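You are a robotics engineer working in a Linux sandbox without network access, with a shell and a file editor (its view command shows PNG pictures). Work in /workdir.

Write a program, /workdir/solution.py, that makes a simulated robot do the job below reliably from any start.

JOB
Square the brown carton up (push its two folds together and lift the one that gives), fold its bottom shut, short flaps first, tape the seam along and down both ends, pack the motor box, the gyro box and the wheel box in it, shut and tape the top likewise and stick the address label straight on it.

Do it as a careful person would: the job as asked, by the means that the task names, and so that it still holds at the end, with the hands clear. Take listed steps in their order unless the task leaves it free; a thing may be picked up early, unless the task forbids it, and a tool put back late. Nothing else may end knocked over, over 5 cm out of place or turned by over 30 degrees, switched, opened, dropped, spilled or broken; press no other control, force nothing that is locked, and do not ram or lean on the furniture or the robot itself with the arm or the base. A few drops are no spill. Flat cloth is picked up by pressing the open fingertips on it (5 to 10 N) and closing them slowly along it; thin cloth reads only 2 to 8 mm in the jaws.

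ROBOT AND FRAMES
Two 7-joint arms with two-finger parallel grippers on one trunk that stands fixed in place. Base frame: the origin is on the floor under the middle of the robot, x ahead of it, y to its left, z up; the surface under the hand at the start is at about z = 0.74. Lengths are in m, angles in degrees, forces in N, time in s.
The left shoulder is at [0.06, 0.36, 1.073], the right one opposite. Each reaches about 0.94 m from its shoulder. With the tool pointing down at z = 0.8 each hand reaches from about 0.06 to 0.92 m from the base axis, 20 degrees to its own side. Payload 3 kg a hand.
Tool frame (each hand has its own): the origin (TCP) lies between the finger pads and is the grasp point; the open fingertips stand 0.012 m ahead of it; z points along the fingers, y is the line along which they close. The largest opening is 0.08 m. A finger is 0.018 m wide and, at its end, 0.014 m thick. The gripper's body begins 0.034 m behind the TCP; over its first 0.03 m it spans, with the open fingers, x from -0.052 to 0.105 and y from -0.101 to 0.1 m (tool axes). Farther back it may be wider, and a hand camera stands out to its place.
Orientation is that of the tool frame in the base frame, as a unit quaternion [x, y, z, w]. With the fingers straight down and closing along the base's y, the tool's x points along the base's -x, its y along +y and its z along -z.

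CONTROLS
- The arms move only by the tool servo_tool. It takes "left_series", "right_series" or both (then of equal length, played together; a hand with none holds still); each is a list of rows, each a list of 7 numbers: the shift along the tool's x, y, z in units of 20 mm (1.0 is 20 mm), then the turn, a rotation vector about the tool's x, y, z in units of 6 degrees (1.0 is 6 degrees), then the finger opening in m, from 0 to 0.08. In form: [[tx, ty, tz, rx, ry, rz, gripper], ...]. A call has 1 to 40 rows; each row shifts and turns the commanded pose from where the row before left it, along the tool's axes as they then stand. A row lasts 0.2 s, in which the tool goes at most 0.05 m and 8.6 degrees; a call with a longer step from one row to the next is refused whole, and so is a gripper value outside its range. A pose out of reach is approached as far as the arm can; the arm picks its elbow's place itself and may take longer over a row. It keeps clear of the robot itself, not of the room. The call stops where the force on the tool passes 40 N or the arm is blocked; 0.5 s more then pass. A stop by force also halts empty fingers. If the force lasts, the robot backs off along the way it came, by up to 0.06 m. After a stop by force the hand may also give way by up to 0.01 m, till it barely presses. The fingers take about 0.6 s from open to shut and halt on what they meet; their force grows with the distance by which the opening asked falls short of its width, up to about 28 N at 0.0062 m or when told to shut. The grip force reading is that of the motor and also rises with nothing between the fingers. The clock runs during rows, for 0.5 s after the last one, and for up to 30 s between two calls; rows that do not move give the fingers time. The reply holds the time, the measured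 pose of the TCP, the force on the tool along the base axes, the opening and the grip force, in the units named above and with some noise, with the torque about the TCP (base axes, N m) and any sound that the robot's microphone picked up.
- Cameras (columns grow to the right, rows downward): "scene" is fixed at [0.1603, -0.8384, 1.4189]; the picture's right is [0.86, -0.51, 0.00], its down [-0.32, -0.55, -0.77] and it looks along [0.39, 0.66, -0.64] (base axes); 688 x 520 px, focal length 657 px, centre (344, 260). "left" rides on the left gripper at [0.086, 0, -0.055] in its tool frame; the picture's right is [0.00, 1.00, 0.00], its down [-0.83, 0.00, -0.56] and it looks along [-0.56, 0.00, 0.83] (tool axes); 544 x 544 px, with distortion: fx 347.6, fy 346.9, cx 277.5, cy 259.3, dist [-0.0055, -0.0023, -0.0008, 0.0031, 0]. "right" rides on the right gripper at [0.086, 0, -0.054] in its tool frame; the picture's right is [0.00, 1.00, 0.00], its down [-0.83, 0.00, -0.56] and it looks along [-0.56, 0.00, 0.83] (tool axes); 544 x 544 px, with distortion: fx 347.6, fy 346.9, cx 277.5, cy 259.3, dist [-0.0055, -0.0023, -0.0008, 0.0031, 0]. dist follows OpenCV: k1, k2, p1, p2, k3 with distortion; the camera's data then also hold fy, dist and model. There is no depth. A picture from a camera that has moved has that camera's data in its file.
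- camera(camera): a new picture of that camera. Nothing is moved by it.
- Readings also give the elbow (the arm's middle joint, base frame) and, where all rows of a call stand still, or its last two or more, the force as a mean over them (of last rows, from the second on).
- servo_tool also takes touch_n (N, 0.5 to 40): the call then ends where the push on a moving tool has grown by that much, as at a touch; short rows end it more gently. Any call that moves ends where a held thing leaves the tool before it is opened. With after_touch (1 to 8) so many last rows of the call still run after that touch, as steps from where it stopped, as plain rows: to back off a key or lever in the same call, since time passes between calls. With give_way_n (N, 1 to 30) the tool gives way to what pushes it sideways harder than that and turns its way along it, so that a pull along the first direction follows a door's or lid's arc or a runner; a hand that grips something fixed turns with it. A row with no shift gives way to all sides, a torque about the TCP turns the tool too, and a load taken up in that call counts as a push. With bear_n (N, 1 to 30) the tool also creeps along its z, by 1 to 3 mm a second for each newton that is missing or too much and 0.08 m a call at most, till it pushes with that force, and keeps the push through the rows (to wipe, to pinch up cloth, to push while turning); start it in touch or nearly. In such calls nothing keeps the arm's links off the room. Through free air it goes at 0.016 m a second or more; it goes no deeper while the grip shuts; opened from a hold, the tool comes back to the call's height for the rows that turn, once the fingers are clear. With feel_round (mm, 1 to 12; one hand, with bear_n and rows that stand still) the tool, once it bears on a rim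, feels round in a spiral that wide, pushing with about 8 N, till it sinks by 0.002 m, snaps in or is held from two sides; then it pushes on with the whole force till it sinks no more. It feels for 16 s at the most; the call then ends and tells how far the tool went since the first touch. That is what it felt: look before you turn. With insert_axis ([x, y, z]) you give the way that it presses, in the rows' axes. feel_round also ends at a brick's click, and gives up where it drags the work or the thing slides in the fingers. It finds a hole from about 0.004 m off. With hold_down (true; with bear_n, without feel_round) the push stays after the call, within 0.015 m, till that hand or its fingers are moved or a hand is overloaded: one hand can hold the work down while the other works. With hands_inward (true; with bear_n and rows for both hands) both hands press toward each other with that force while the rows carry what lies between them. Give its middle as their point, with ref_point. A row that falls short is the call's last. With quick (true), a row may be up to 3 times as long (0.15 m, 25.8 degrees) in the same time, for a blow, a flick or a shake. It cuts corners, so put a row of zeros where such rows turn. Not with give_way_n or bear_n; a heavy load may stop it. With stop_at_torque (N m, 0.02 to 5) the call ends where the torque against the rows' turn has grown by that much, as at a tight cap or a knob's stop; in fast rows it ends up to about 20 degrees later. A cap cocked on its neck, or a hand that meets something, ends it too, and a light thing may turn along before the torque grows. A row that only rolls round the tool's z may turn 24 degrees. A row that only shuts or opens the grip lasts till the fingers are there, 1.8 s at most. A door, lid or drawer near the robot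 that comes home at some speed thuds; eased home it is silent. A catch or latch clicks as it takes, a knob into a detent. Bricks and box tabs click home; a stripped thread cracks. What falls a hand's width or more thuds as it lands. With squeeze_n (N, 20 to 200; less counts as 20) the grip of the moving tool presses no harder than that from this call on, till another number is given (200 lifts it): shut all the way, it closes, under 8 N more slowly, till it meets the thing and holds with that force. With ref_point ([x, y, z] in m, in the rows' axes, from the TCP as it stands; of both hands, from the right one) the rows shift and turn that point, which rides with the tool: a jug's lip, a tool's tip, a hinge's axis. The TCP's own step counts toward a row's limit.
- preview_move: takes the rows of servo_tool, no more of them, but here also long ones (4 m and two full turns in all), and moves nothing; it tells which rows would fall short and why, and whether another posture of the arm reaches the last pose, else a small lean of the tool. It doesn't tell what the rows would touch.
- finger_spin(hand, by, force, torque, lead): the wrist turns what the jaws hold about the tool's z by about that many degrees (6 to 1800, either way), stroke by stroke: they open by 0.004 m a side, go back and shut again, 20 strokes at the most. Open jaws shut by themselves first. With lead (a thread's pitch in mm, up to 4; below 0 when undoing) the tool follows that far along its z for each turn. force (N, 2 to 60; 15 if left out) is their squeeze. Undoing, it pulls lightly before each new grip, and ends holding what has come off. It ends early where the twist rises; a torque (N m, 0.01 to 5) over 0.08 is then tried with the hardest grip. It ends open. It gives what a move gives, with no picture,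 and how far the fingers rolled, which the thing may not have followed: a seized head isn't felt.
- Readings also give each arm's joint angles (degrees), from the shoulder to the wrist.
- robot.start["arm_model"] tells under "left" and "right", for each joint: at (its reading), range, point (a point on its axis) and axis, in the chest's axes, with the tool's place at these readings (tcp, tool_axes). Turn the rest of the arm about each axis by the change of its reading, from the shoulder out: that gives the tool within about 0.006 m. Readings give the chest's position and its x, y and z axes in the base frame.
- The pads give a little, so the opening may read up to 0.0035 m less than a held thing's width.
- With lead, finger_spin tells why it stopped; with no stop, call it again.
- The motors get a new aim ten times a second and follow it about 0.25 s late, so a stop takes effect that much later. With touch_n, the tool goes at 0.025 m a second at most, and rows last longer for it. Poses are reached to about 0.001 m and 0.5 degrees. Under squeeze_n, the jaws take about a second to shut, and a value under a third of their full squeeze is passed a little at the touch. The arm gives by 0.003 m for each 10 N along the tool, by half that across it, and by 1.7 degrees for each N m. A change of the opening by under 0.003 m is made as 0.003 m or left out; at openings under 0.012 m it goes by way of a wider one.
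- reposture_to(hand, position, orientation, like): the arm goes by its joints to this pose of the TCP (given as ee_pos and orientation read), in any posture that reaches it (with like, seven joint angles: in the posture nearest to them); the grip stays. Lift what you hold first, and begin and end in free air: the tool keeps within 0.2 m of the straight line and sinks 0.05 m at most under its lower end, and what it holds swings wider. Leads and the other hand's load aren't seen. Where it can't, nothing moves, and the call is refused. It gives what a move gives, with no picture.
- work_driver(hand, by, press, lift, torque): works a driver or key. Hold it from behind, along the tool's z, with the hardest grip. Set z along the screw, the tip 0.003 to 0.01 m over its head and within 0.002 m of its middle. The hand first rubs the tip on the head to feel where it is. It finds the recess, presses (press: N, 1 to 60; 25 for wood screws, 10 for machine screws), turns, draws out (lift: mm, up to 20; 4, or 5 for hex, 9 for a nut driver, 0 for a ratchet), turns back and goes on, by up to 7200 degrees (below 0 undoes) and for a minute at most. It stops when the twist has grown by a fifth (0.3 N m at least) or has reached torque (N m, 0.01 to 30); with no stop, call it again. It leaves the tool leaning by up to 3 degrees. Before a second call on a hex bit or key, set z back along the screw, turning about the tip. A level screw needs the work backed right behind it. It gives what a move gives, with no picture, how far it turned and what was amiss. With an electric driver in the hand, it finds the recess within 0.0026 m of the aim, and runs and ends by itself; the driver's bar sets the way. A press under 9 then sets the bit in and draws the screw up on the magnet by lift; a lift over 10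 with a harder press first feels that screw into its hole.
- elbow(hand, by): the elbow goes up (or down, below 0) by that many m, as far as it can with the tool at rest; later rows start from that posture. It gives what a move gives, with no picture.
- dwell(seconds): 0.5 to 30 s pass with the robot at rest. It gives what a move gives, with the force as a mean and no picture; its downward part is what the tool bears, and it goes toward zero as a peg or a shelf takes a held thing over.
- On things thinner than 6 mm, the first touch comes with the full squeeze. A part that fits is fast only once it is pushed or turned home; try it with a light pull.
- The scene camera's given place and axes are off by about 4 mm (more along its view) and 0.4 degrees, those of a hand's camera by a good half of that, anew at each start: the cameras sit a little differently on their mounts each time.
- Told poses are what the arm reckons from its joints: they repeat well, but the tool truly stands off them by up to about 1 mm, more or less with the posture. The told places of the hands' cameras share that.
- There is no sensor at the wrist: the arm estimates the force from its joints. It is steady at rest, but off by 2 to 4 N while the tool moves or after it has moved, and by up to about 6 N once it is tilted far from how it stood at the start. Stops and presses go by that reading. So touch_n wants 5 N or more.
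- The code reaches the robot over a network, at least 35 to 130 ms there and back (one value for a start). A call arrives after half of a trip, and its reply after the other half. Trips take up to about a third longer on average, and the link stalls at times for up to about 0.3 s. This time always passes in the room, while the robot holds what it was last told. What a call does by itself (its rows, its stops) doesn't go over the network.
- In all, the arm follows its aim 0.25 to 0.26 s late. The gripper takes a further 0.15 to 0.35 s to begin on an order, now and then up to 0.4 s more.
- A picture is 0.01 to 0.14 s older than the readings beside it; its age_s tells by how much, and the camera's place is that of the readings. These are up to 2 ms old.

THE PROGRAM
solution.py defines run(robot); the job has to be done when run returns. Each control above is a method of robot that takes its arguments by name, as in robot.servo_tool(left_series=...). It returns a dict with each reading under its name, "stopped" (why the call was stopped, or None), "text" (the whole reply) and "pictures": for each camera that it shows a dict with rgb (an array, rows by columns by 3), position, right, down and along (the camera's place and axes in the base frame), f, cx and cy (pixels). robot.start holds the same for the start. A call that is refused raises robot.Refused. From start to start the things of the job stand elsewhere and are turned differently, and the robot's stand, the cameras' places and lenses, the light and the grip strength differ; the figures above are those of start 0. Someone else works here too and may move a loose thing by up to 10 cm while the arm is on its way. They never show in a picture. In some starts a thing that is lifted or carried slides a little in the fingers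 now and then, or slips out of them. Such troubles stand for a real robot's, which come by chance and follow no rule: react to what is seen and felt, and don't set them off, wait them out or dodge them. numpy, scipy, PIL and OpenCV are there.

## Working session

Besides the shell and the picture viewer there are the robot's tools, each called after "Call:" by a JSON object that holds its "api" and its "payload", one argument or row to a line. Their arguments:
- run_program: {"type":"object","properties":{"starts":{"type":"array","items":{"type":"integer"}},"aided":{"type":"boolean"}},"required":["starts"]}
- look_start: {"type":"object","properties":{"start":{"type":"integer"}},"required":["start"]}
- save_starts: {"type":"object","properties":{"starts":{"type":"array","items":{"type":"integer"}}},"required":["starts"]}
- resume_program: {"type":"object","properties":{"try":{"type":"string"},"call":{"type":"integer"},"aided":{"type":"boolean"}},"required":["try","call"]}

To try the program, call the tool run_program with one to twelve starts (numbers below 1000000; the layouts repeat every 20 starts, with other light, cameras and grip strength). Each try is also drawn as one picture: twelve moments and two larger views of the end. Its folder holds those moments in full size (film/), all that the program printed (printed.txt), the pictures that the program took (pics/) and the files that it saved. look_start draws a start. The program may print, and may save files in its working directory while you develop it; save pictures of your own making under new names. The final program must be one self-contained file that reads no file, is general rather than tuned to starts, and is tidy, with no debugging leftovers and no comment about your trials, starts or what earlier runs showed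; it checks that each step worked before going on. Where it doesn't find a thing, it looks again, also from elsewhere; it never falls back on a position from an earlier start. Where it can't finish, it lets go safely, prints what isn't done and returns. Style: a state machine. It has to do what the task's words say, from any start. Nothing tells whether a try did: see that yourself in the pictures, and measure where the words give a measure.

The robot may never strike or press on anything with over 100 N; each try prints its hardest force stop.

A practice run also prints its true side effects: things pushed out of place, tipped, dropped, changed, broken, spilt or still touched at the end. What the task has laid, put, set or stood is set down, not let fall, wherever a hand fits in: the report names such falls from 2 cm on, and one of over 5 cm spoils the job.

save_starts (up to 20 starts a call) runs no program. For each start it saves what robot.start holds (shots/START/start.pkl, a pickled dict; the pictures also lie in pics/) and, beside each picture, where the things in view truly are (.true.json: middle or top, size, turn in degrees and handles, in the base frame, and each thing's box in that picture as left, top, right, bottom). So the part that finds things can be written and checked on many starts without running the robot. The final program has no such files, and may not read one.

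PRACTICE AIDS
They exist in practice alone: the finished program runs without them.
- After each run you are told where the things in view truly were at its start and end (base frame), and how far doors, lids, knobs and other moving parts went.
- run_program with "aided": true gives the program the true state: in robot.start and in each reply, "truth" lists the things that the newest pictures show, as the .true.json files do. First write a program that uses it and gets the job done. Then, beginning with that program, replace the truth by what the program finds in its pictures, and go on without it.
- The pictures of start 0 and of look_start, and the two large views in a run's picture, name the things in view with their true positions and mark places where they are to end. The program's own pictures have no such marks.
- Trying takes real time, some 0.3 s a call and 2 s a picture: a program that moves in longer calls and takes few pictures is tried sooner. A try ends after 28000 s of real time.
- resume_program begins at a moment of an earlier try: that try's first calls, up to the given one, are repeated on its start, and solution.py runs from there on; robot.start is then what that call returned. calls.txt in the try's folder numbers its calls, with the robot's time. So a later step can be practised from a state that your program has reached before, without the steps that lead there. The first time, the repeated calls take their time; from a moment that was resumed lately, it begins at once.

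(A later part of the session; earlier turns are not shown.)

View /workdir/tmp/m.png

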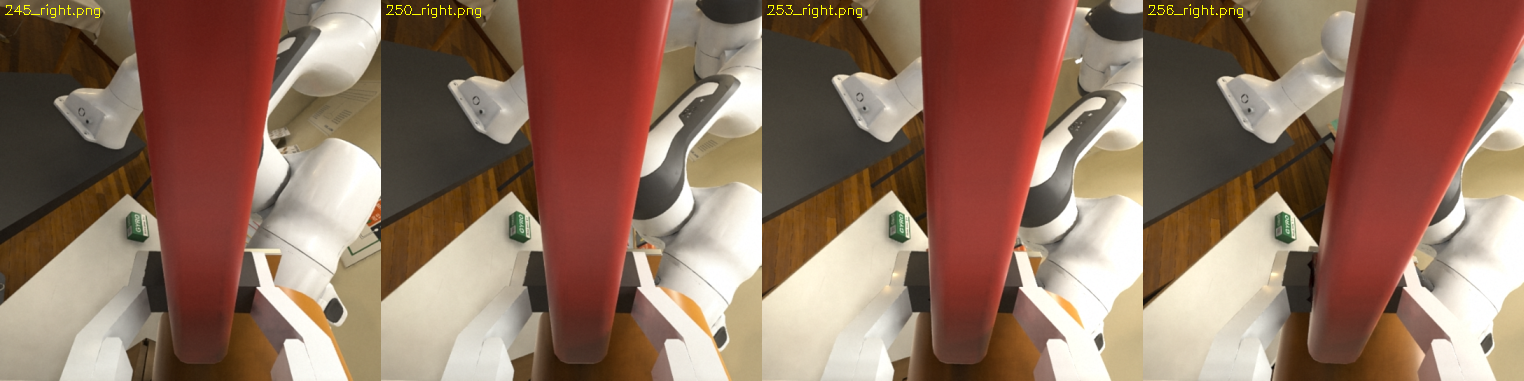

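```bash
cd /workdir; wc src/*.py; cat src/a_base.py src/b_arms.py src/c_moves.py
```

```text
  170   555  4311 src/a_base.py
  210  1154 10169 src/b_arms.py
  209  1369  8919 src/c_moves.py
  354  2258 17887 src/d_eyes.py
  269  1814 15055 src/e_room.py
  610  3017 30780 src/f_job.py
 1822 10167 87121 total
"""Square, shut, tape, pack, close and label a carton with two arms."""

import math
import re
from collections import Counter
from contextlib import contextmanager, suppress
from typing import NamedTuple

import cv2
import numpy as np
from scipy.optimize import least_squares, minimize
from scipy.spatial.transform import Rotation

# ---------------------------------------------------------------- geometry

X, Y, Z = np.eye(3)
ORIGIN = np.zeros(3)


def vec(*values):
    return np.array(values, float)


def unit(v):
    return v / np.linalg.norm(v)


def sin(degrees):
    return math.sin(math.radians(degrees))


def cos(degrees):
    return math.cos(math.radians(degrees))


def wrap(degrees, period=360):
    """The equal angle nearest to zero."""
    return (degrees + period / 2) % period - period / 2


def heading(v):
    return math.degrees(math.atan2(v[1], v[0]))


def ramp(value, low, high):
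    """0 at low, 1 at high."""
    return np.clip((value - low) / (high - low), 0, 1)


def span(start, stop, step):
    """Values after start, up to stop, at most step apart."""
    count = max(1, math.ceil(abs(stop - start) / step - 1e-9))
    return np.linspace(start, stop, count + 1)[1:]


def turned(axis, degrees):
    return cv2.Rodrigues(axis * math.radians(degrees))[0]


def axes(z, x):
    """The orientation with that z axis and its x axis nearest to x."""
    z = unit(z)
    x = unit(x - z * (x @ z))
    return np.column_stack([x, np.cross(z, x), z])


class Pose(NamedTuple):
    p: np.ndarray
    R: np.ndarray

    def __call__(self, points):
        return self.p + np.asarray(points) @ self.R.T

    def __matmul__(self, other):
        return Pose(self(other.p), self.R @ other.R)

    def inverse(self):
        return Pose(-self.p @ self.R, self.R.T)

    def shifted(self, shift):
        return Pose(self.p + shift, self.R)

    def blend(self, other, share):
        turn = Rotation.from_matrix(self.R.T @ other.R).as_rotvec()
        return Pose(self.p + share * (other.p - self.p), self.R @ cv2.Rodrigues(share * turn)[0])

    def angle_to(self, other):
        return math.degrees(math.acos(np.clip((np.trace(self.R.T @ other.R) - 1) / 2, -1, 1)))

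    @property
    def yaw(self):
        return heading(self.R[:, 0])


def place(x, y, z, yaw=0.0):
    return Pose(vec(x, y, z), turned(Z, yaw))


def twist(axis, degrees):
    return Pose(ORIGIN, turned(axis, degrees))


def apart(a, b):
    return np.linalg.norm((a.p - b.p)[:2])


def corners(low, high):
    return np.stack(np.meshgrid(*zip(low, high)), -1).reshape(-1, 3)


def circle(radius, count=48):
    return np.array([vec(radius * cos(angle), radius * sin(angle), 0) for angle in np.arange(count) * 360 / count])


def put(own, point, R):
    """The pose with orientation R whose own point lies at point."""
    return Pose(point - R @ own, R)


# ---------------------------------------------------------------- the things

TABLE = 0.74

# The carton's frame lies in the middle of its walls, x along the seam, z toward the end in work.
LENGTH, WIDTH = 0.095, 0.0675  # half of the inside
BOARD = 0.0035
FLAP = 0.067
SHORT_HINGE, LONG_HINGE, LID = 0.0415, 0.0455, 0.0465
ON_SIDE, ON_FLAPS, ON_BOTTOM = TABLE + 0.071, TABLE + 0.113, TABLE + LID  # heights of that middle
FLAT_LENGTH, FLAT_WIDTH = LENGTH + WIDTH, 0.1115

BOXES = {"motor box": vec(0.068, 0.048, 0.036), "gyro box": vec(0.060, 0.042, 0.026),
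         "wheel box": vec(0.086, 0.045, 0.030)}

# The gun's frame lies where its handle is gripped, x toward the roller, y toward the roll.
GUN_HEIGHT = TABLE + 0.029
HANDLE = corners((-0.1, -0.011, -0.012), (0.03, 0.011, 0.012))
ROLLER = vec(0.194, -0.033, 0)
ROLL, ROLL_RADIUS = vec(0.0875, 0.0265, 0), 0.055
TAIL = 0.052  # of tape down each end

LEAFLET_LEAN = 36


class Trouble(Exception):
    """A step did not go as it should."""


class OutOfReach(Trouble):
    """A hand fell short of a pose."""

    def __str__(self):
        return f"the {self.args[0]} hand fell short"


class Lost(Trouble):
    """A thing has slipped out of the hands."""


class Unseen(Trouble):
    """A thing was not found in the pictures."""

    def __str__(self):
        return f"the {self.args[0]} was not found"


def expect(condition, trouble, kind=Trouble):
    if not condition:
        raise kind(trouble)


# ---------------------------------------------------------------- the arms

HANDS = LEFT, RIGHT = "left", "right"
SIDE = {LEFT: 1, RIGHT: -1}
SHOULDER = {hand: vec(0.06, 0.36 * SIDE[hand], 1.073) for hand in HANDS}
DOWN = axes(-Z, -X)
WRIST_MIDDLE = -45
CLEAR_HEIGHT = 1.04
PARK = {LEFT: Pose(vec(0.44, 0.24, 1.08), DOWN), RIGHT: Pose(vec(0.44, -0.52, 1.08), DOWN)}
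PARK_JOINTS = {LEFT: [18, -25, 0, 145, 0, 60, 18], RIGHT: [-23, -23, 0, 143, 0, 60, -23]}
ELBOW_OUT = [-38, 36, 58, 96, -15, 80, -78]  # of the right arm, so that the left hand can work beside its forearm
WRIST_ACROSS = [45, 0, 0, 140, 115, 30, -135]  # of the left arm, so that its hand can point to the right


def hand_parts(opening):
    """Boxes that outline a hand: fingers, palm, motor, camera and wrist."""
    return [((-0.009, opening / 2, -0.034), (0.009, opening / 2 + 0.015, 0.012)),
            ((-0.009, -opening / 2 - 0.015, -0.034), (0.009, -opening / 2, 0.012)),
            ((-0.019, -0.102, -0.15), (0.019, 0.102, -0.036)),
            ((-0.052, -0.016, -0.078), (-0.026, 0.016, -0.034)),
            ((0.067, -0.013, -0.075), (0.105, 0.013, -0.036)),
            ((-0.042, -0.042, -0.26), (0.042, 0.042, -0.1))]


def lean_and_spin(R):
    """Splits an orientation into a lean from the vertical and a spin from DOWN."""
    axis = np.cross(-Z, R[:, 2])
    size = np.linalg.norm(axis)
    lean = axis / size * math.atan2(size, -R[2, 2]) if size > 1e-9 else ORIGIN
    return lean, heading(-cv2.Rodrigues(-lean)[0] @ R[:, 0])


def wrist_angle(hand, pose, near=WRIST_MIDDLE):
    """About what the last joint reads at that pose, and the spin that goes with it."""
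    bearing = heading(pose.p - SHOULDER[hand])
    angle = near + wrap(SIDE[hand] * (lean_and_spin(pose.R)[1] - bearing) - near)
    return angle, bearing + SIDE[hand] * angle


def within_reach(hand, pose):
    """That pose, drawn in or out if the arm would be stretched or folded up."""
    arm = pose(-0.23 * Z) - SHOULDER[hand]
    out, limits = math.hypot(*arm[:2]), np.sqrt(np.maximum(vec(0.3, 0.76) ** 2 - arm[2] ** 2, 0))
    return pose.shifted((np.clip(out, *limits) - out) * unit(arm * (X + Y)))


class Arms:
    """Moves the hands through poses given in the base frame."""

    def __init__(self, robot):
        self.robot = robot
        self.reading = robot.start
        self.aim = {hand: self.pose(hand) for hand in HANDS}
        self.opening = {hand: float(np.clip(self.gap(hand), 0, 0.08)) for hand in HANDS}
        self.heard = ""
        self.trail = []

    def pose(self, hand):
        turn = Rotation.from_quat(self.reading[hand + "_orientation"])
        return Pose(vec(*self.reading[hand + "_ee_pos"]), turn.as_matrix())

    def gap(self, hand):
        return self.reading[hand + "_finger_gap"]

    def holds(self, hand):
        """Whether the shut fingers are kept apart by something thick."""
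        return self.opening[hand] == 0 and self.gap(hand) > 0.012

    def squeeze(self):
        """By how much a thing between the hands keeps them farther apart than they were told to be."""
        return np.linalg.norm(self.pose(LEFT).p - self.pose(RIGHT).p) - np.linalg.norm(self.aim[LEFT].p - self.aim[RIGHT].p)

    def order(self, control, **arguments):
        try:
            self.reading = getattr(self.robot, control)(**arguments)
        except self.robot.Refused as refusal:
            raise Trouble(f"the robot refused: {refusal}") from None
        self.heard += " ".join(str(value) for key, value in self.reading.items() if "heard" in key)

    def dwell(self, seconds):
        self.order("dwell", seconds=seconds)

    def settle(self, hands=HANDS):
        """Takes the measured poses for the commanded ones."""
        for hand in hands:
            self.aim[hand] = self.pose(hand)

    def rows(self, hand, poses):
        rows, last = [], self.aim[hand]
        for pose in poses:
            step = last.inverse() @ pose
            turn = Rotation.from_matrix(step.R).as_rotvec(degrees=True)
            rows.append([*map(float, step.p / 0.02), *map(float, turn / 6), self.opening[hand]])
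            last = pose
        return rows

    def play(self, paths, **options):
        """One row for each pose. Tells whether a touch that was asked for ended it."""
        count = len(next(iter(paths.values())))
        for first in range(0, count, 40):
            part = {hand: path[first:first + 40] for hand, path in paths.items()}
            holding = [hand for hand in part if self.holds(hand)]
            self.order("servo_tool", **{hand + "_series": self.rows(hand, path) for hand, path in part.items()}, **options)
            stopped = self.reading["stopped"] or ""
            row = re.search(r"row (\d+)", stopped)
            gone = int(row[1]) - 1 if row else 40
            self.trail.append(({hand: [self.aim[hand], *path[:gone]] for hand, path in part.items()}, dict(self.opening)))
            self.aim.update({hand: path[-1] for hand, path in part.items()})
            touched = "touch_n" in options and "force on the tool" in stopped
            short = [hand for hand in part if hand + " hand out of reach" in self.reading["text"]]
            if stopped or short:
                self.settle(HANDS if stopped and "changed by" not in stopped else part)
            expect(all(map(self.holds, holding)), "a thing has slipped out of the fingers", Lost)
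            if touched:
                return True
            expect(not stopped, "a move was " + stopped.split(";")[0].split(" (the")[0])
            if short:
                raise OutOfReach(short[0])
        return False

    def move(self, ways, opening=None, step=0.04, turn=8, **options):
        """Straight lines from pose to pose; with two hands, their poses are reached together."""
        if opening is not None:
            self.opening.update({hand: float(opening) for hand in ways})
        paths = {hand: [] for hand in ways}
        now = {hand: self.aim[hand] for hand in ways}
        for goals in zip(*ways.values()):
            goals = dict(zip(ways, goals))
            size = max(max(np.linalg.norm(goal.p - now[hand].p) / step, goal.angle_to(now[hand]) / turn)
                       for hand, goal in goals.items())
            for hand, goal in goals.items():
                paths[hand] += [now[hand].blend(goal, share) for share in span(0, 1, 1 / max(size, 1))]
            now = goals
        return self.play(paths, **options)

    def shift(self, hands, by, **options):
        return self.move({hand: [self.aim[hand].shifted(by)] for hand in hands}, **options)

    def grip(self, hand, opening):
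        self.opening[hand] = float(opening)
        self.order("servo_tool", **{hand + "_series": self.rows(hand, [self.aim[hand]])})
        self.trail.append(({hand: [self.aim[hand]]}, dict(self.opening)))

    @contextmanager
    def undone_on_trouble(self):
        """If something goes wrong within, the hands go back the way they came, and so put back what they hold."""
        self.trail = []
        try:
            yield
        except Lost:
            raise
        except Trouble:
            for ways, openings in self.trail[::-1]:
                for hand in ways:
                    if self.opening[hand] != openings[hand]:
                        self.grip(hand, openings[hand])
                self.move({hand: way[::-1] for hand, way in ways.items()}, step=0.02, turn=8.5)
            raise

    def flight(self, hand, goal, height):
        """Up, over and down, turning the way that the wrist allows."""
        start = self.aim[hand]
        spins = (wrist_angle(hand, start, self.reading[hand + "_joint angles"][6])[1],
                 wrist_angle(hand, goal)[1])
        leans = lean_and_spin(start.R)[0], lean_and_spin(goal.R)[0]
        ends = [pose.shifted(Z * max(0, height - pose.p[2])) for pose in (start, goal)]
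        size = max(np.linalg.norm(ends[1].p - ends[0].p) / 0.045,
                   math.hypot(spins[1] - spins[0], math.degrees(np.linalg.norm(leans[1] - leans[0]))) / 7.5)
        over = [Pose(ends[0].p + share * (ends[1].p - ends[0].p),
                     cv2.Rodrigues(leans[0] + share * (leans[1] - leans[0]))[0]
                     @ turned(Z, spins[0] + share * (spins[1] - spins[0])) @ DOWN)
                for share in span(0, 1, 1 / max(size, 1))]
        return [ends[0]], over, [goal]

    def fly(self, goals, opening, height):
        ways = {hand: [] for hand in goals}
        for legs in zip(*(self.flight(hand, goal, height) for hand, goal in goals.items())):
            count = max(map(len, legs))
            for hand, leg in zip(goals, legs):
                ways[hand] += leg + leg[-1:] * (count - len(leg))
        self.move(ways, opening=opening, step=0.048, turn=8.4)

    def travel(self, goals, opening=None, height=CLEAR_HEIGHT):
        """Takes hands through free air, above that height; an arm that falls short draws back and starts anew."""
        try:
            self.fly(goals, opening, height)
        except OutOfReach as short:
            hand, = short.args
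            if "other arm" in self.reading["text"]:
                self.shift([hand], 0.1 * SIDE[hand] * Y)
            else:
                self.reposture(hand, PARK[hand], PARK_JOINTS[hand])
            self.fly(goals, opening, height)

    def reposture(self, hand, pose, joints):
        """Takes a hand to that pose, with the arm's joints about at those angles."""
        self.order("reposture_to", hand=hand, position=pose.p.tolist(), like=joints,
                   orientation=Rotation.from_matrix(pose.R).as_quat().tolist())
        if self.reading["stopped"]:
            self.settle()
            raise Trouble(f"the {hand} arm was stopped while it changed its posture")
        self.aim[hand] = pose

    def park(self, hands=HANDS):
        """Takes the hands out of the way, and elbows that have wandered back to their usual places."""
        self.travel({hand: PARK[hand] for hand in hands})
        for hand in hands:
            if np.abs(vec(*self.reading[hand + "_joint angles"]) - PARK_JOINTS[hand]).max() > 15:
                self.reposture(hand, PARK[hand], PARK_JOINTS[hand])

# ---------------------------------------------------------------- where the hands go
# Each function gives hand poses in the frame of the thing that is worked on.

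NEAR_EDGE, FAR_EDGE = vec(0.009, 0, 0.012), vec(-0.009, 0, 0.012)  # of the fingertips, as from the camera
GUN_GRIP = Pose(ORIGIN, np.diag([-1.0, 1, -1]))
CLAMP_OPENING, HOLD_OPENING, SHORT_OPENING = 0.03, 0.042, 0.055
GRASP_SLACK = 0.02  # by which the jaws are wider than a box
FAR_LEAN = 15  # of the gun at the carton's far end


def leaning(push, degrees, camera):
    """Fingers down and tipped toward push; camera tells the side on which the camera rides."""
    return axes(push * sin(degrees) - Z * cos(degrees), camera)


def at(frame, beats):
    """Turns a list of {hand: pose in that frame} into {hand: list of poses in the base frame}."""
    return {hand: [frame @ beat[hand] for beat in beats] for hand in beats[0]}


def backstop(rise=0.0):
    """The left fingertips behind the flat carton's left fold."""
    return put(FAR_EDGE, vec(-FLAT_LENGTH - 0.0075, 0, rise), leaning(X, 5, -X))


def at_fold(x, z):
    """The right fingertips at the flat carton's right fold."""
    return put(NEAR_EDGE, vec(x, 0, z), leaning(-X, 20, -X))


def at_both_folds():
    return {LEFT: backstop(0.007), RIGHT: at_fold(FLAT_LENGTH + 0.01, 0.0082)}


def opening_arc(angle):
    """Where the right fold is led while the walls stand at that angle, and how the backstop rises.

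    Past the ride angle the left wall leans on the left hand's body, and the carton slides away from it.
    """
    ride, arm = 49.7, 0.0625
    leaned = np.clip(angle, ride, 98)
    x = 0.138 + 2 * WIDTH * (cos(angle) - 1) + np.interp(angle, (10, 30), (0, 0.008)) + arm * (cos(ride) - cos(leaned))
    z = 0.0082 + 2 * WIDTH * (sin(angle) - 0.035) - np.interp(angle, (50, 60), (0, 0.002))
    return x, z, arm * (sin(leaned) - sin(ride))


def tube_hold(gap, rise=0.0):
    """Both hands from above on the end walls of the squared tube, which lies with its top flaps toward y.

    They are rolled, so that the two fingertips of each bear at different heights and keep the walls upright.
    """
    reach = LENGTH + BOARD + gap
    return {LEFT: put(FAR_EDGE, vec(-reach, 0, 0.044 + rise), turned(X, 20) @ leaning(X, 22, -X)),
            RIGHT: put(NEAR_EDGE, vec(reach, 0, 0.044 + rise), turned(X, -20) @ leaning(-X, 22, -X))}


def tube_clamp(gap):
    """Both hands from the sides on the tube's end walls, rolled so that they can tip it a quarter turn."""
    down = Y * sin(55) - Z * cos(55)
    return {hand: put(NEAR_EDGE, vec(0, -0.018, 0.038) - inward * (LENGTH + BOARD + gap),
                      axes(inward * cos(18) + down * sin(18), inward))
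            for hand, inward in ((LEFT, X), (RIGHT, -X))}


def flap_pinch(rise=0.0):
    """The right hand astride the upright right long flap."""
    return Pose(vec(0, -WIDTH - BOARD / 2, LONG_HINGE + FLAP - 0.016 + rise), DOWN)



def on_short_flaps(inside, height):
    """Each hand astride an end wall, its inner fingertip that far inside and above the hinge."""
    beat = {}
    for hand, inward in ((LEFT, X), (RIGHT, -X)):
        R = leaning(inward, 18, SIDE[hand] * Y) @ turned(Y, -18)
        finger = vec(0, math.copysign(SHORT_OPENING / 2, R[:, 1] @ inward), 0.012)
        beat[hand] = put(finger, inward * (inside - LENGTH) + Z * (SHORT_HINGE + height), R)
    return beat


def on_long_flaps(angle, rise=0.0):
    """The fingertips on the outside of the long flaps, folded in by that angle."""
    beat = {}
    for hand in HANDS:
        inward = -SIDE[hand] * Y
        R = leaning(inward, 22, -inward)
        along, face = inward * sin(angle) + Z * cos(angle), Z * sin(angle) - inward * cos(angle)
        reach = FLAP * along + 0.019 * R[:, 2] if angle < -22 else 0.048 * along
        point = -inward * WIDTH + Z * (LONG_HINGE + rise) + reach + BOARD * face - SIDE[hand] * 0.02 * X
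        beat[hand] = put(FAR_EDGE, point, R)
    return beat


def in_long_flaps(angle, rise=0.0):
    """The fingertips on the inside of the long flaps, folded in by that angle."""
    beat = {}
    for hand in HANDS:
        inward = -SIDE[hand] * Y
        point = (-inward * WIDTH + Z * (LONG_HINGE + rise) - SIDE[hand] * 0.02 * X
                 + 0.05 * (inward * sin(angle) + Z * cos(angle)))
        beat[hand] = put(NEAR_EDGE, point, leaning(inward, 20, -inward))
    return beat


def on_both_short_flaps(rise):
    """The left fingertips on both short flaps, out of the right long flap's sweep."""
    return put(NEAR_EDGE, vec(0, 0.04, SHORT_HINGE + rise), leaning(-Y, 12, Y))


def box_grip(size, rise=0.0):
    """A hand on the box's upper rim, a little toward the end at which its camera rides."""
    return Pose(vec(-0.014, 0, size[2] / 2 + 0.003 + rise), DOWN)


def in_carton(end, height):
    """A hand between the short flaps, toward that end (1 is far, -1 near), its camera toward the other."""
    return Pose(vec(0.029 * end, 0, height), axes(-Z, -end * X))


def across_seam(rise):
    """The left fingertips on both long flaps, near the robot's end, the wrist away from the right arm."""
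    push = vec(cos(50), -sin(50), 0)
    return put(NEAR_EDGE, vec(-0.06, 0, LID + rise), leaning(push, 30, -push))


def across_far_end(rise):
    """The right fingertips on both long flaps alike, so that they don't turn the carton."""
    return put(NEAR_EDGE, vec(0.07, 0, LID + rise), leaning(-X, 30, -X))


def beside_seam(rise):
    """The left fingertips on the left edge of the lid, out of the gun's way."""
    return put(NEAR_EDGE, vec(-0.01, 0.058, LID + rise), leaning(-Y, 30, Y))


def gun_at(x, z, lean, skew=0.0):
    """The gun with its roller there, running toward the robot, its handle leaning back by that angle.

    The farther it leans, the more of the skew turns it to the left, about the roller's right end.
    """
    nose, roll = -Z * cos(lean) - X * sin(lean), X * cos(lean) - Z * sin(lean)
    R = turned(Z, skew * ramp(lean, -10, -45)) @ np.column_stack([nose, roll, np.cross(nose, roll)])
    return put(ROLLER + 0.025 * Z, vec(x, -0.025, z), R)


def close_stations(*stations):
    """Stations of (x, z, lean) on the way through those, close enough to keep the roller on its line."""
    found = []
    for start, stop in zip(stations, stations[1:]):
        start, stop = vec(*start), vec(*stop)
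        size = max(math.hypot(*(stop - start)[:2]) / 0.007, abs(stop[2] - start[2]) / 3, 1)
        found += [start + share * (stop - start) for share in span(0, 1, 1 / size)]
    return found


def side_clamp(lean, gap):
    """Both hands on the long walls of the carton standing upright, leaning from above by that angle.

    With a lean below 0 they lean from below, and the fingertips' other edge bears.
    """
    beat = {}
    for hand in HANDS:
        inward = -SIDE[hand] * Y
        R = axes(inward * cos(lean) - Z * sin(lean), Z)
        edge, height = (NEAR_EDGE, 0.022) if lean >= 0 else (FAR_EDGE, 0.004)
        beat[hand] = put(edge, height * Z - inward * (WIDTH + BOARD + gap), R)
    return beat


CAMERA = Pose(vec(0.086, 0, -0.055), Rotation.from_matrix(
    np.column_stack([Y, vec(-0.828, 0, -0.561), vec(-0.561, 0, 0.828)])).as_matrix())


def viewpoint(target, bearing, elevation, distance):
    """The hand whose camera sees the target from that bearing, clear of its own fingers."""
    back = vec(cos(bearing), sin(bearing), 0)
    eye = target + distance * (back * cos(elevation) + Z * sin(elevation))
    along = -back * cos(elevation - 8) - Z * sin(elevation - 8)
    return Pose(eye, axes(along, np.cross(back, Z))) @ CAMERA.inverse()



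def on_label(x, z, pitch):
    """The left hand holding the label by the end from which the frame's x runs."""
    return Pose(vec(x, 0, z), axes(X * cos(pitch) - Z * sin(pitch), Y))


def label_press(x, z, lean=0):
    """The right fingertips side by side on the label, leaning away from the left hand."""
    return put(NEAR_EDGE if lean else 0.012 * Z, vec(x, 0, z), leaning(-X, lean, X))


def above(point, attempt=0):
    """A viewpoint over that point of the table; each further attempt looks from elsewhere."""
    bearing, elevation = ((180, 76), (150, 68), (210, 68))[attempt % 3]
    return viewpoint(vec(np.clip(point[0], 0.42, 0.7), point[1], TABLE), bearing, elevation, 0.42)


def around(pose, attempt=0):
    """Viewpoints for both hands, across opposite corners of the carton."""
    bearing = 65 + wrap(pose.yaw - 15, 90) + (0, -18, 18)[attempt % 3]
    return {hand: viewpoint(pose.p, bearing - 180 * (hand == RIGHT), 48, 0.33 + 0.03 * (attempt > 0)) for hand in HANDS}


def facing_ends(pose, attempt=0):
    """Viewpoints from which the left hand sees the carton's lid and far end, the right hand its lid and near end."""
    bearing = pose.yaw + (36, 28, 44)[attempt % 3]
    return {hand: viewpoint(pose.p, bearing - 180 * (hand == RIGHT), 42, 0.37) for hand in HANDS}
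```

```bash
cd /workdir; cat src/d_eyes.py
```

```text
# ---------------------------------------------------------------- seeing

def closed(image, size):
    return cv2.morphologyEx(image, cv2.MORPH_CLOSE, cv2.getStructuringElement(cv2.MORPH_ELLIPSE, (size, size)))


# How well a pixel's redness, yellowness and brightness suit a colour.
COLOURS = {
    "card": lambda r, y, b: ramp(r, 0.04, 0.11) * ramp(y, 0.07, 0.15) * ramp(r, 0.5, 0.42) * np.maximum(ramp(y, 0.52, 0.44), ramp(b, -0.8, -0.65)),
    "red": lambda r, y, b: ramp(r - np.maximum(y, 0), 0.15, 0.3),
    "motor box": lambda r, y, b: ramp(-r - y, 0.15, 0.27),
    "gyro box": lambda r, y, b: ramp(y - r, 0.12, 0.28) * ramp(r, -0.02, -0.1),
    "wheel box": lambda r, y, b: np.maximum(ramp(r, 0.42, 0.5), ramp(r - y / 2, 0.09, 0.15)) * ramp(y, -0.02, 0.03),
    "dark": lambda r, y, b: ramp(b, -0.4, -0.6) * ramp(np.abs(r + 0.04), 0.16, 0.1) * ramp(np.abs(y + 0.05), 0.2, 0.13),
    "white": lambda r, y, b: ramp(b, -0.55, -0.35) * ramp(np.hypot(r, y), 0.2, 0.1),
}


def table_tones(tones, rgb):
    """The redness, yellowness and brightness of the white table."""
    red, yellow, bright = tones
    pale = (np.abs(red - 0.05) < 0.14) & (np.abs(yellow - 0.1) < 0.17) & (bright > np.percentile(bright, 97) - 0.5)
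    white = pale & (np.max(rgb, 2) < 250)
    if white.sum() < 2000:
        white = bright >= np.percentile(bright, 90)
    return np.array([np.median(red[white]), np.median(yellow[white]), np.median(bright[pale | white])], np.float32)


class View:
    """A hand camera's picture, with its colours taken relative to the white table."""

    def __init__(self, picture, hand, opening, white=None):
        self.hand = hand
        self.eye = Pose(vec(*picture["position"]), np.column_stack([picture[axis] for axis in ("right", "down", "along")]))
        self.focal, self.centre = vec(picture["f"], picture.get("fy", picture["f"])), vec(picture["cx"], picture["cy"])
        self.dist = vec(*picture.get("dist", [0] * 5))
        light = np.log(cv2.GaussianBlur(np.asarray(picture["rgb"], np.float32), (0, 0), 0.8) + 8)
        tones = np.stack([light[..., 0] - light[..., 1], light[..., 1] - light[..., 2], light[..., 1]])
        self.white = table_tones(tones, picture["rgb"]) if white is None else white
        self.red, self.yellow, self.bright = tones - self.white[:, None, None]
        self.free = np.ones(self.bright.shape, np.uint8)
        finger = corners((-0.013, opening / 2 - 0.003, -0.034), (0.014, opening / 2 + 0.03, 0.016))
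        for part in (finger, finger * vec(1, -1, 1), corners((-0.02, -0.1, -0.04), (0.023, 0.1, -0.033))):
            self.hide(hand(part))
        self.maps = {}

    def hide(self, part):
        """Leaves out what lies behind that convex part."""
        cv2.fillConvexPoly(self.free, cv2.convexHull(self.pixels(part).astype(np.int32)), 0)

    def correct(self, mount_error):
        self.eye = Pose(self.eye(mount_error), self.eye.R)
        return self

    def votes(self, colour):
        """1 where that colour shows, -1 where it doesn't, 0 behind the fingers."""
        if colour not in self.maps:
            match = COLOURS[colour](self.red, self.yellow, self.bright).astype(np.float32)
            if colour in BOXES:
                match = closed(match, 2 * int(3.2 / (self.eye.p[2] - TABLE)) + 1)
            self.maps[colour] = (2 * match - 1) * self.free
        return self.maps[colour]

    def pixels(self, points):
        local = (points - self.eye.p) @ self.eye.R
        xy = local[..., :2] / np.maximum(local[..., 2:], 0.01)
        k1, k2, p1, p2, _ = self.dist
        r2 = np.minimum((xy ** 2).sum(-1, keepdims=True), 2)
        tangential = vec(p2, p1)
        return (xy * (1 + k1 * r2 + k2 * r2 ** 2 + 2 * (xy @ tangential)[..., None]) + r2 * tangential) * self.focal + self.centre

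    def sample(self, image, points):
        """The image's values at those points; nan where they aren't seen."""
        pixels = self.pixels(points).astype(np.float32)
        rows = pixels.reshape(-1, pixels.shape[-2], 2)
        image = np.where(self.free, image, np.float32("nan"))
        return cv2.remap(image, rows, None, cv2.INTER_LINEAR, borderValue=math.nan).reshape(pixels.shape[:-1])

    def count(self, colour, parts):
        """The sum of the votes within the outline of those convex parts, and the outline's area."""
        outlines = [self.pixels(part) for part in parts]
        points, size = np.vstack(outlines), self.free.shape[::-1]
        low, high = (np.clip(corner, 0, size).astype(int) for corner in (points.min(0), points.max(0) + 2))
        if (high <= low).any():
            return 0.0, 0
        mask = np.zeros((high - low)[::-1], np.uint8)
        for outline in outlines:
            cv2.fillConvexPoly(mask, cv2.convexHull((16 * (outline - low)).astype(np.int32)), 1, shift=4)
        area = cv2.countNonZero(mask)
        return cv2.mean(self.votes(colour)[low[1]:high[1], low[0]:high[0]], mask)[0] * area, area

    def shows(self, colour, part):
        votes, area = self.count(colour, [part])
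        return votes > 0.1 * area


PADS = np.array([[0.002, -0.0445, 0.0004], [0.002, 0.0445, 0.0004]])  # the middles of the dark pads, with the jaws wide open


def find_mount_error(views):
    """How far a camera sits from its told place, in its own axes, by where its views show the pads."""
    view, brightest = views[0], np.max([view.bright for view in views], 0)
    pads, seen = view.hand(PADS), []
    for corner in np.maximum(view.pixels(pads).astype(int) - 75, 0):
        window = brightest[corner[1]:corner[1] + 150, corner[0]:corner[0] + 150]
        dark = cv2.morphologyEx((window < np.percentile(window, 8) + 0.5).astype(np.uint8), cv2.MORPH_OPEN, np.ones((7, 7)))
        _, _, stats, middles = cv2.connectedComponentsWithStats(dark)
        seen.append(corner + middles[1 + stats[1:, cv2.CC_STAT_AREA].argmax()])
    error = least_squares(lambda shift: (view.pixels(pads - view.eye.R @ shift) - seen).ravel(), ORIGIN, x_scale=0.001).x
    return error if np.linalg.norm(error) < 0.012 else ORIGIN


def mosaic(views, image, xs, ys, z):
    """Each view's image on a level plane: rows along x, columns along y."""
    points = np.stack(np.meshgrid(xs, ys, [z], indexing="ij"), -1)[:, :, 0]
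    return np.array([view.sample(image(view), points) for view in views])


def mean_seen(images):
    seen = np.isfinite(images)
    return np.where(seen, images, 0).sum(0) / np.maximum(seen.sum(0), 1)


def spots(views, colour, z, radius, xs, ys, count=3):
    """Where, within those ranges, most of a disc at that height has the colour."""
    step = 0.004
    xs, ys = np.arange(*xs, step), np.arange(*ys, step)
    image = mean_seen(mosaic(views, lambda view: view.votes(colour) + 1, xs, ys, z)).astype(np.float32)
    size = 2 * round(radius / step) + 1
    image = cv2.filter2D(image, -1, cv2.getStructuringElement(cv2.MORPH_ELLIPSE, (size, size)).astype(np.float32), borderType=cv2.BORDER_CONSTANT)
    found, least = [], image.max() / 2
    while len(found) < count and image.max() > least:
        i, j = np.unravel_index(image.argmax(), image.shape)
        found.append(vec(xs[i], ys[j], 0))
        cv2.circle(image, (int(j), int(i)), size, 0, -1)
    return found


def agreement(views, layers):
    """The votes for a model, given as layers of (colour, weight, convex parts), and the most that there could be."""
    counts = [(weight * votes, max(weight, 0) * area) for colour, weight, parts in layers for view in views
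              for votes, area in [view.count(colour, parts)]]
    return np.sum(counts, 0)


def fit(views, model, guesses, steps):
    """The model's values that suit the views best, and how well they do (1 at best)."""
    loss = lambda values: -agreement(views, model(*values))[0]
    values = vec(*min(guesses, key=loss))
    for scale in (1, 0.4, 0.12):
        simplex = values + scale * np.vstack([np.zeros(len(values)), np.diag(steps)])
        values = minimize(loss, values, method="Nelder-Mead", options=dict(initial_simplex=simplex, maxfev=22 * len(values))).x
    votes, most = agreement(views, model(*values))
    return values, votes / max(most, 1)


class Shape(NamedTuple):
    """How a rigid thing looks, in its own frame."""
    name: str
    height: float  # of its frame
    layers: list
    mark: np.ndarray  # the middle of a patch in the first layer's colour
    radius: float  # of that patch
    least: float  # agreement by which it counts as found
    period: int = 360


LABEL = corners((-0.045, -0.03, 0), (0.045, 0.03, 0))
LABEL_ON_FEEDER, LABEL_ON_CARTON = place(-0.038, 0, 0), place(0, 0.032, LID)

FLAT = Shape("carton", TABLE, [("card", 1, [corners((-FLAT_LENGTH, -FLAT_WIDTH, 0.002), (FLAT_LENGTH, FLAT_WIDTH, 0.009))])],
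             0.01 * Z, 0.12, 0.7, 180)
GUN = Shape("tape gun", GUN_HEIGHT,
            [("red", 1, [HANDLE, ROLL + circle(0.037, 24) + 0.026 * Z])],
            ROLL + 0.026 * Z, 0.037, 0.5)
FEEDER = Shape("label feeder", TABLE + 0.075,
               [("dark", 1, [corners((-0.059, -0.06, -0.075), (0.059, 0.06, 0)), LABEL_ON_FEEDER(LABEL)]),
                ("dark", -2, [LABEL_ON_FEEDER(LABEL)])], -0.025 * Z, 0.06, 0.4)
STUCK_LABEL = Shape("label", ON_BOTTOM + LID, [("white", 2, [LABEL]), ("white", -1, [LABEL + 0.007 * np.sign(LABEL)])],
                    ORIGIN, 0.03, 0.3, 180)


def box_shape(name, floor=TABLE):
    half = BOXES[name] / 2
    return Shape(name, floor + half[2], [(name, 1, [corners(-half, half)])], half * Z, 0.03, 0.15, 180)


def fit_shape(views, shape, marks, yaws):
    """The pose of the thing, whose mark is near one of those points."""
    def pose(x, y, yaw):
        return put(shape.mark, vec(x, y, shape.height + shape.mark[2]), turned(Z, wrap(yaw)))

    def model(*values):
        frame = pose(*values)
        return [(colour, weight, [frame(part) for part in parts]) for colour, weight, parts in shape.layers]

    fits = [fit(views, model, [(*mark[:2], yaw) for yaw in yaws], (0.012, 0.012, 8)) for mark in marks]
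    values, quality = max(fits, key=lambda fitted: agreement(views, model(*fitted[0]))[0], default=(ORIGIN, 0))
    if quality < shape.least:
        raise Unseen(shape.name)
    return pose(*values)


def find(views, shape, xs, ys):
    """The pose of the thing, wherever within those ranges it is."""
    marks = spots(views, shape.layers[0][0], shape.height + shape.mark[2], shape.radius, xs, ys)
    return fit_shape(views, shape, marks, range(0, shape.period, 6))


def find_near(views, shape, pose, within=0.13):
    x, y, _ = pose(shape.mark)
    return find(views, shape, (x - within, x + within), (y - within, y + within))


def find_again(views, shape, pose, within=0.012):
    """The pose of the thing from close by; it has to be about where it was."""
    found = fit_shape(views, shape, [pose(shape.mark)], [pose.yaw])
    expect(apart(found, pose) < within and found.angle_to(pose) < 10, f"the {shape.name} has moved")
    return found


WORK_X, WORK_Y = (0.2, 0.9), (-0.55, 0.15)


def find_flat(views):
    """The flat carton, its x toward the fold that is farther from the slits in its upper layer."""
    flat = find(views, FLAT, WORK_X, WORK_Y)

    def slit(pose):
        points = np.stack(np.meshgrid(np.linspace(-0.04, -0.021, 20), np.r_[-0.1:-0.055:10j, 0.055:0.1:10j], [0.01]), -1)[:, :, 0]
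        profiles = np.array([view.sample(view.bright, pose(points)) for view in views])
        return mean_seen((profiles.max(2) - profiles.min(2)).ravel())

    return max((flat, flat @ twist(Z, 180)), key=slit) @ place(-0.003, 0, 0)


def find_table(views):
    """The x of the table's front edge and the y of its left edge."""
    def edge(values, profile):
        rise = cv2.filter2D(profile, -1, np.sign(np.arange(-3.0, 4))[:, None], borderType=cv2.BORDER_REPLICATE)
        if rise.max() < 1:
            raise Unseen("table's edge")
        return values[rise.argmax()]

    image = lambda xs, ys: mean_seen(mosaic(views, lambda view: (view.votes("white") + 1) / 2, xs, ys, TABLE))
    xs, ys = np.arange(0.2, 0.55, 0.003), np.arange(0.38, 0, -0.003)
    front = edge(xs, np.percentile(image(xs, np.arange(-0.45, 0.1, 0.01)), 80, axis=1))
    return front, edge(ys, np.percentile(image(front + np.arange(0.01, 0.15, 0.005), ys), 70, axis=0))


def find_leaflet(views, front):
    """The line of shadow at the foot of the leaflet that stands behind the work; its x runs across that line."""
    xs, ys = np.arange(0.36, 0.6, 0.002), np.arange(-0.12, 0.12, 0.008)
    points = np.stack(np.meshgrid(xs, ys, [0], indexing="ij"), -1)[:, :, 0]
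    frames, strength = [place(front, -0.2, TABLE, yaw) for yaw in np.arange(-14, 14.1, 0.7)], []
    for frame in frames:
        bright = np.array([view.sample(view.bright, frame(points)) for view in views])
        beside = np.minimum(np.roll(bright, 9, 1), np.roll(bright, -3, 1))
        strength.append(np.median(mean_seen(np.clip(beside - bright, 0, 0.2) * (beside > -0.5)), 1))
    strength = np.array(strength)[:, 9:-3]
    strong = np.flatnonzero(strength.max(0) > max(0.03, 0.6 * strength.max()))
    if not strong.size:
        raise Unseen("leaflet")
    nearest = strength[:, :strong[0] + 6]
    row, column = np.unravel_index(nearest.argmax(), nearest.shape)
    return frames[row] @ place(xs[9 + column], 0, 0)


FLAPS = {"far": X, "near": -X, "left": Y, "right": -Y}  # each with the way that its wall faces


def carton_shape(depth, shear, flaps):
    """The body, down to that depth, and the flaps, folded in by those angles."""
    half = vec(LENGTH + BOARD, WIDTH + BOARD, 0)
    parts = [corners(-half - depth * Z, half + LONG_HINGE * Z)]
    for outward, angle in zip(FLAPS.values(), flaps):
        hinge = outward * half + Z * (SHORT_HINGE if outward[0] else LONG_HINGE)
        tip = hinge + FLAP * (Z * cos(angle) - outward * sin(angle))
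        side = np.cross(Z, outward) * half
        parts.append(np.array([hinge - side, hinge + side, tip - 0.96 * side, tip + 0.96 * side]))
    return [part + np.outer(part[:, 1], X) * sin(shear) for part in parts]


def find_tube(views, guess):
    """The squared carton lying on its side, and by how much its end walls lean."""
    def model(x, y, yaw, shear):
        frame = place(x, y, ON_SIDE, yaw) @ twist(X, 90)
        return [("card", 1, [frame(part) for part in carton_shape(FLAT_WIDTH, shear, [0] * 4)])]

    starts = [guess.p, *spots(views, "card", ON_SIDE, 0.1, WORK_X, WORK_Y, 1)]
    (x, y, yaw, shear), quality = fit(views, model, [(*start[:2], guess.yaw + by, 0) for start in starts for by in range(-90, 90, 10)], (0.01, 0.01, 5, 8))
    if quality < 0.8:
        raise Unseen("carton")
    return place(x, y, ON_SIDE, TIP_YAW + wrap(yaw - TIP_YAW, 180)), shear


def find_carton(views, guess, flaps):
    """The upright carton and its flaps' angles. An angle that hardly shows in the outline stays as expected."""
    z, angles = guess.p[2], dict(flaps)

    def model(x, y, yaw, shear=0, **changed):
        parts = carton_shape(z - TABLE, shear, {**angles, **changed}.values())
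        return [("card", 1, [place(x, y, z, yaw)(part) for part in parts])]

    def merit(flap, angle):
        return agreement(views, model(*values, **{flap: angle}))[0] - 2500 * min((angle - flaps[flap]) ** 2 / 1600, 1)

    starts = [guess.p, *spots(views, "card", z, 0.08, WORK_X, WORK_Y, 1)]
    guesses = [(*start[:2], guess.yaw + by, 0) for start in starts for by in range(-90, 90, 10)]
    values, _ = fit(views, model, guesses, (0.01, 0.01, 5, 3))
    for steps in (range(-160, 161, 10), range(-8, 9, 2)):
        for flap, angle in angles.items():
            angles[flap] = max((angle + by for by in steps if -90 <= angle + by <= 90), key=lambda trial: merit(flap, trial))
        values, quality = fit(views, model, [values], (0.004, 0.004, 2, 3))
    if quality < 0.55:
        raise Unseen("carton")
    return place(*values[:2], z, values[2]), angles


def find_slip(view, colour, body, ways):
    """How far a body, given in the hand's frame, has tipped between the fingers and slid those ways."""
    def slip(pitch, *slides):
        return Pose(np.dot(slides, ways), turned(Y, pitch))

    guesses = [(pitch, slide, *[0] * len(ways[1:])) for pitch in range(-40, 41, 5) for slide in (0, -0.008, 0.008)]
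    values, quality = fit([view], lambda *values: [(colour, 1, [(view.hand @ slip(*values))(body)])], guesses, [3] + [0.003] * len(ways))
    expect(quality > 0.15, "thing in the hand", Unseen)
    return slip(*values)


def find_gun_grip(view):
    """The hand's pose in the frame of the gun, by the well-lit part of the handle."""
    view.hide(view.hand(corners((-0.06, -0.04, -0.012), (0.022, 0.04, -0.012))))
    grip = GUN_GRIP @ Pose(ORIGIN, find_slip(view, "red", GUN_GRIP.inverse()(HANDLE), [Y]).R.T)
    return grip if grip.angle_to(GUN_GRIP) > 1.5 else GUN_GRIP


def tape_shows(views, face, xs):
    """Whether, at each of those x, the middle of a face differs in colour from its two sides in one of the views."""
    strips = [np.linspace(y - 0.009, y + 0.009, 9) for y in (-0.046, 0, 0.046)]
    points = face(np.stack(np.meshgrid(xs, np.concatenate(strips), [0], indexing="ij"), -1)[:, :, 0])
    contrasts = []
    for view in views:
        tones = np.array([view.sample(image, points) for image in (view.red, view.yellow / 2)])
        contrasts.append(np.hypot(*np.median(tones.reshape(2, -1, 3, 9), 3) @ vec(-0.5, 1, -0.5)))
    return (np.array(contrasts) > 0.022).any(0).all()


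def is_taped(views, carton):
    """Whether tape runs along the lid and down both ends; the first view faces the far end, the other the near one."""
    ends = [carton @ Pose(outward * (LENGTH + BOARD) + LID * Z, axes(outward, -Z)) for outward in (X, -X)]
    return (tape_shows(views, carton.shifted(LID * Z), np.linspace(-0.085, 0.085, 9))
            and all(tape_shows([view], end, (0.014, 0.022, 0.03)) for view, end in zip(views, ends)))
```

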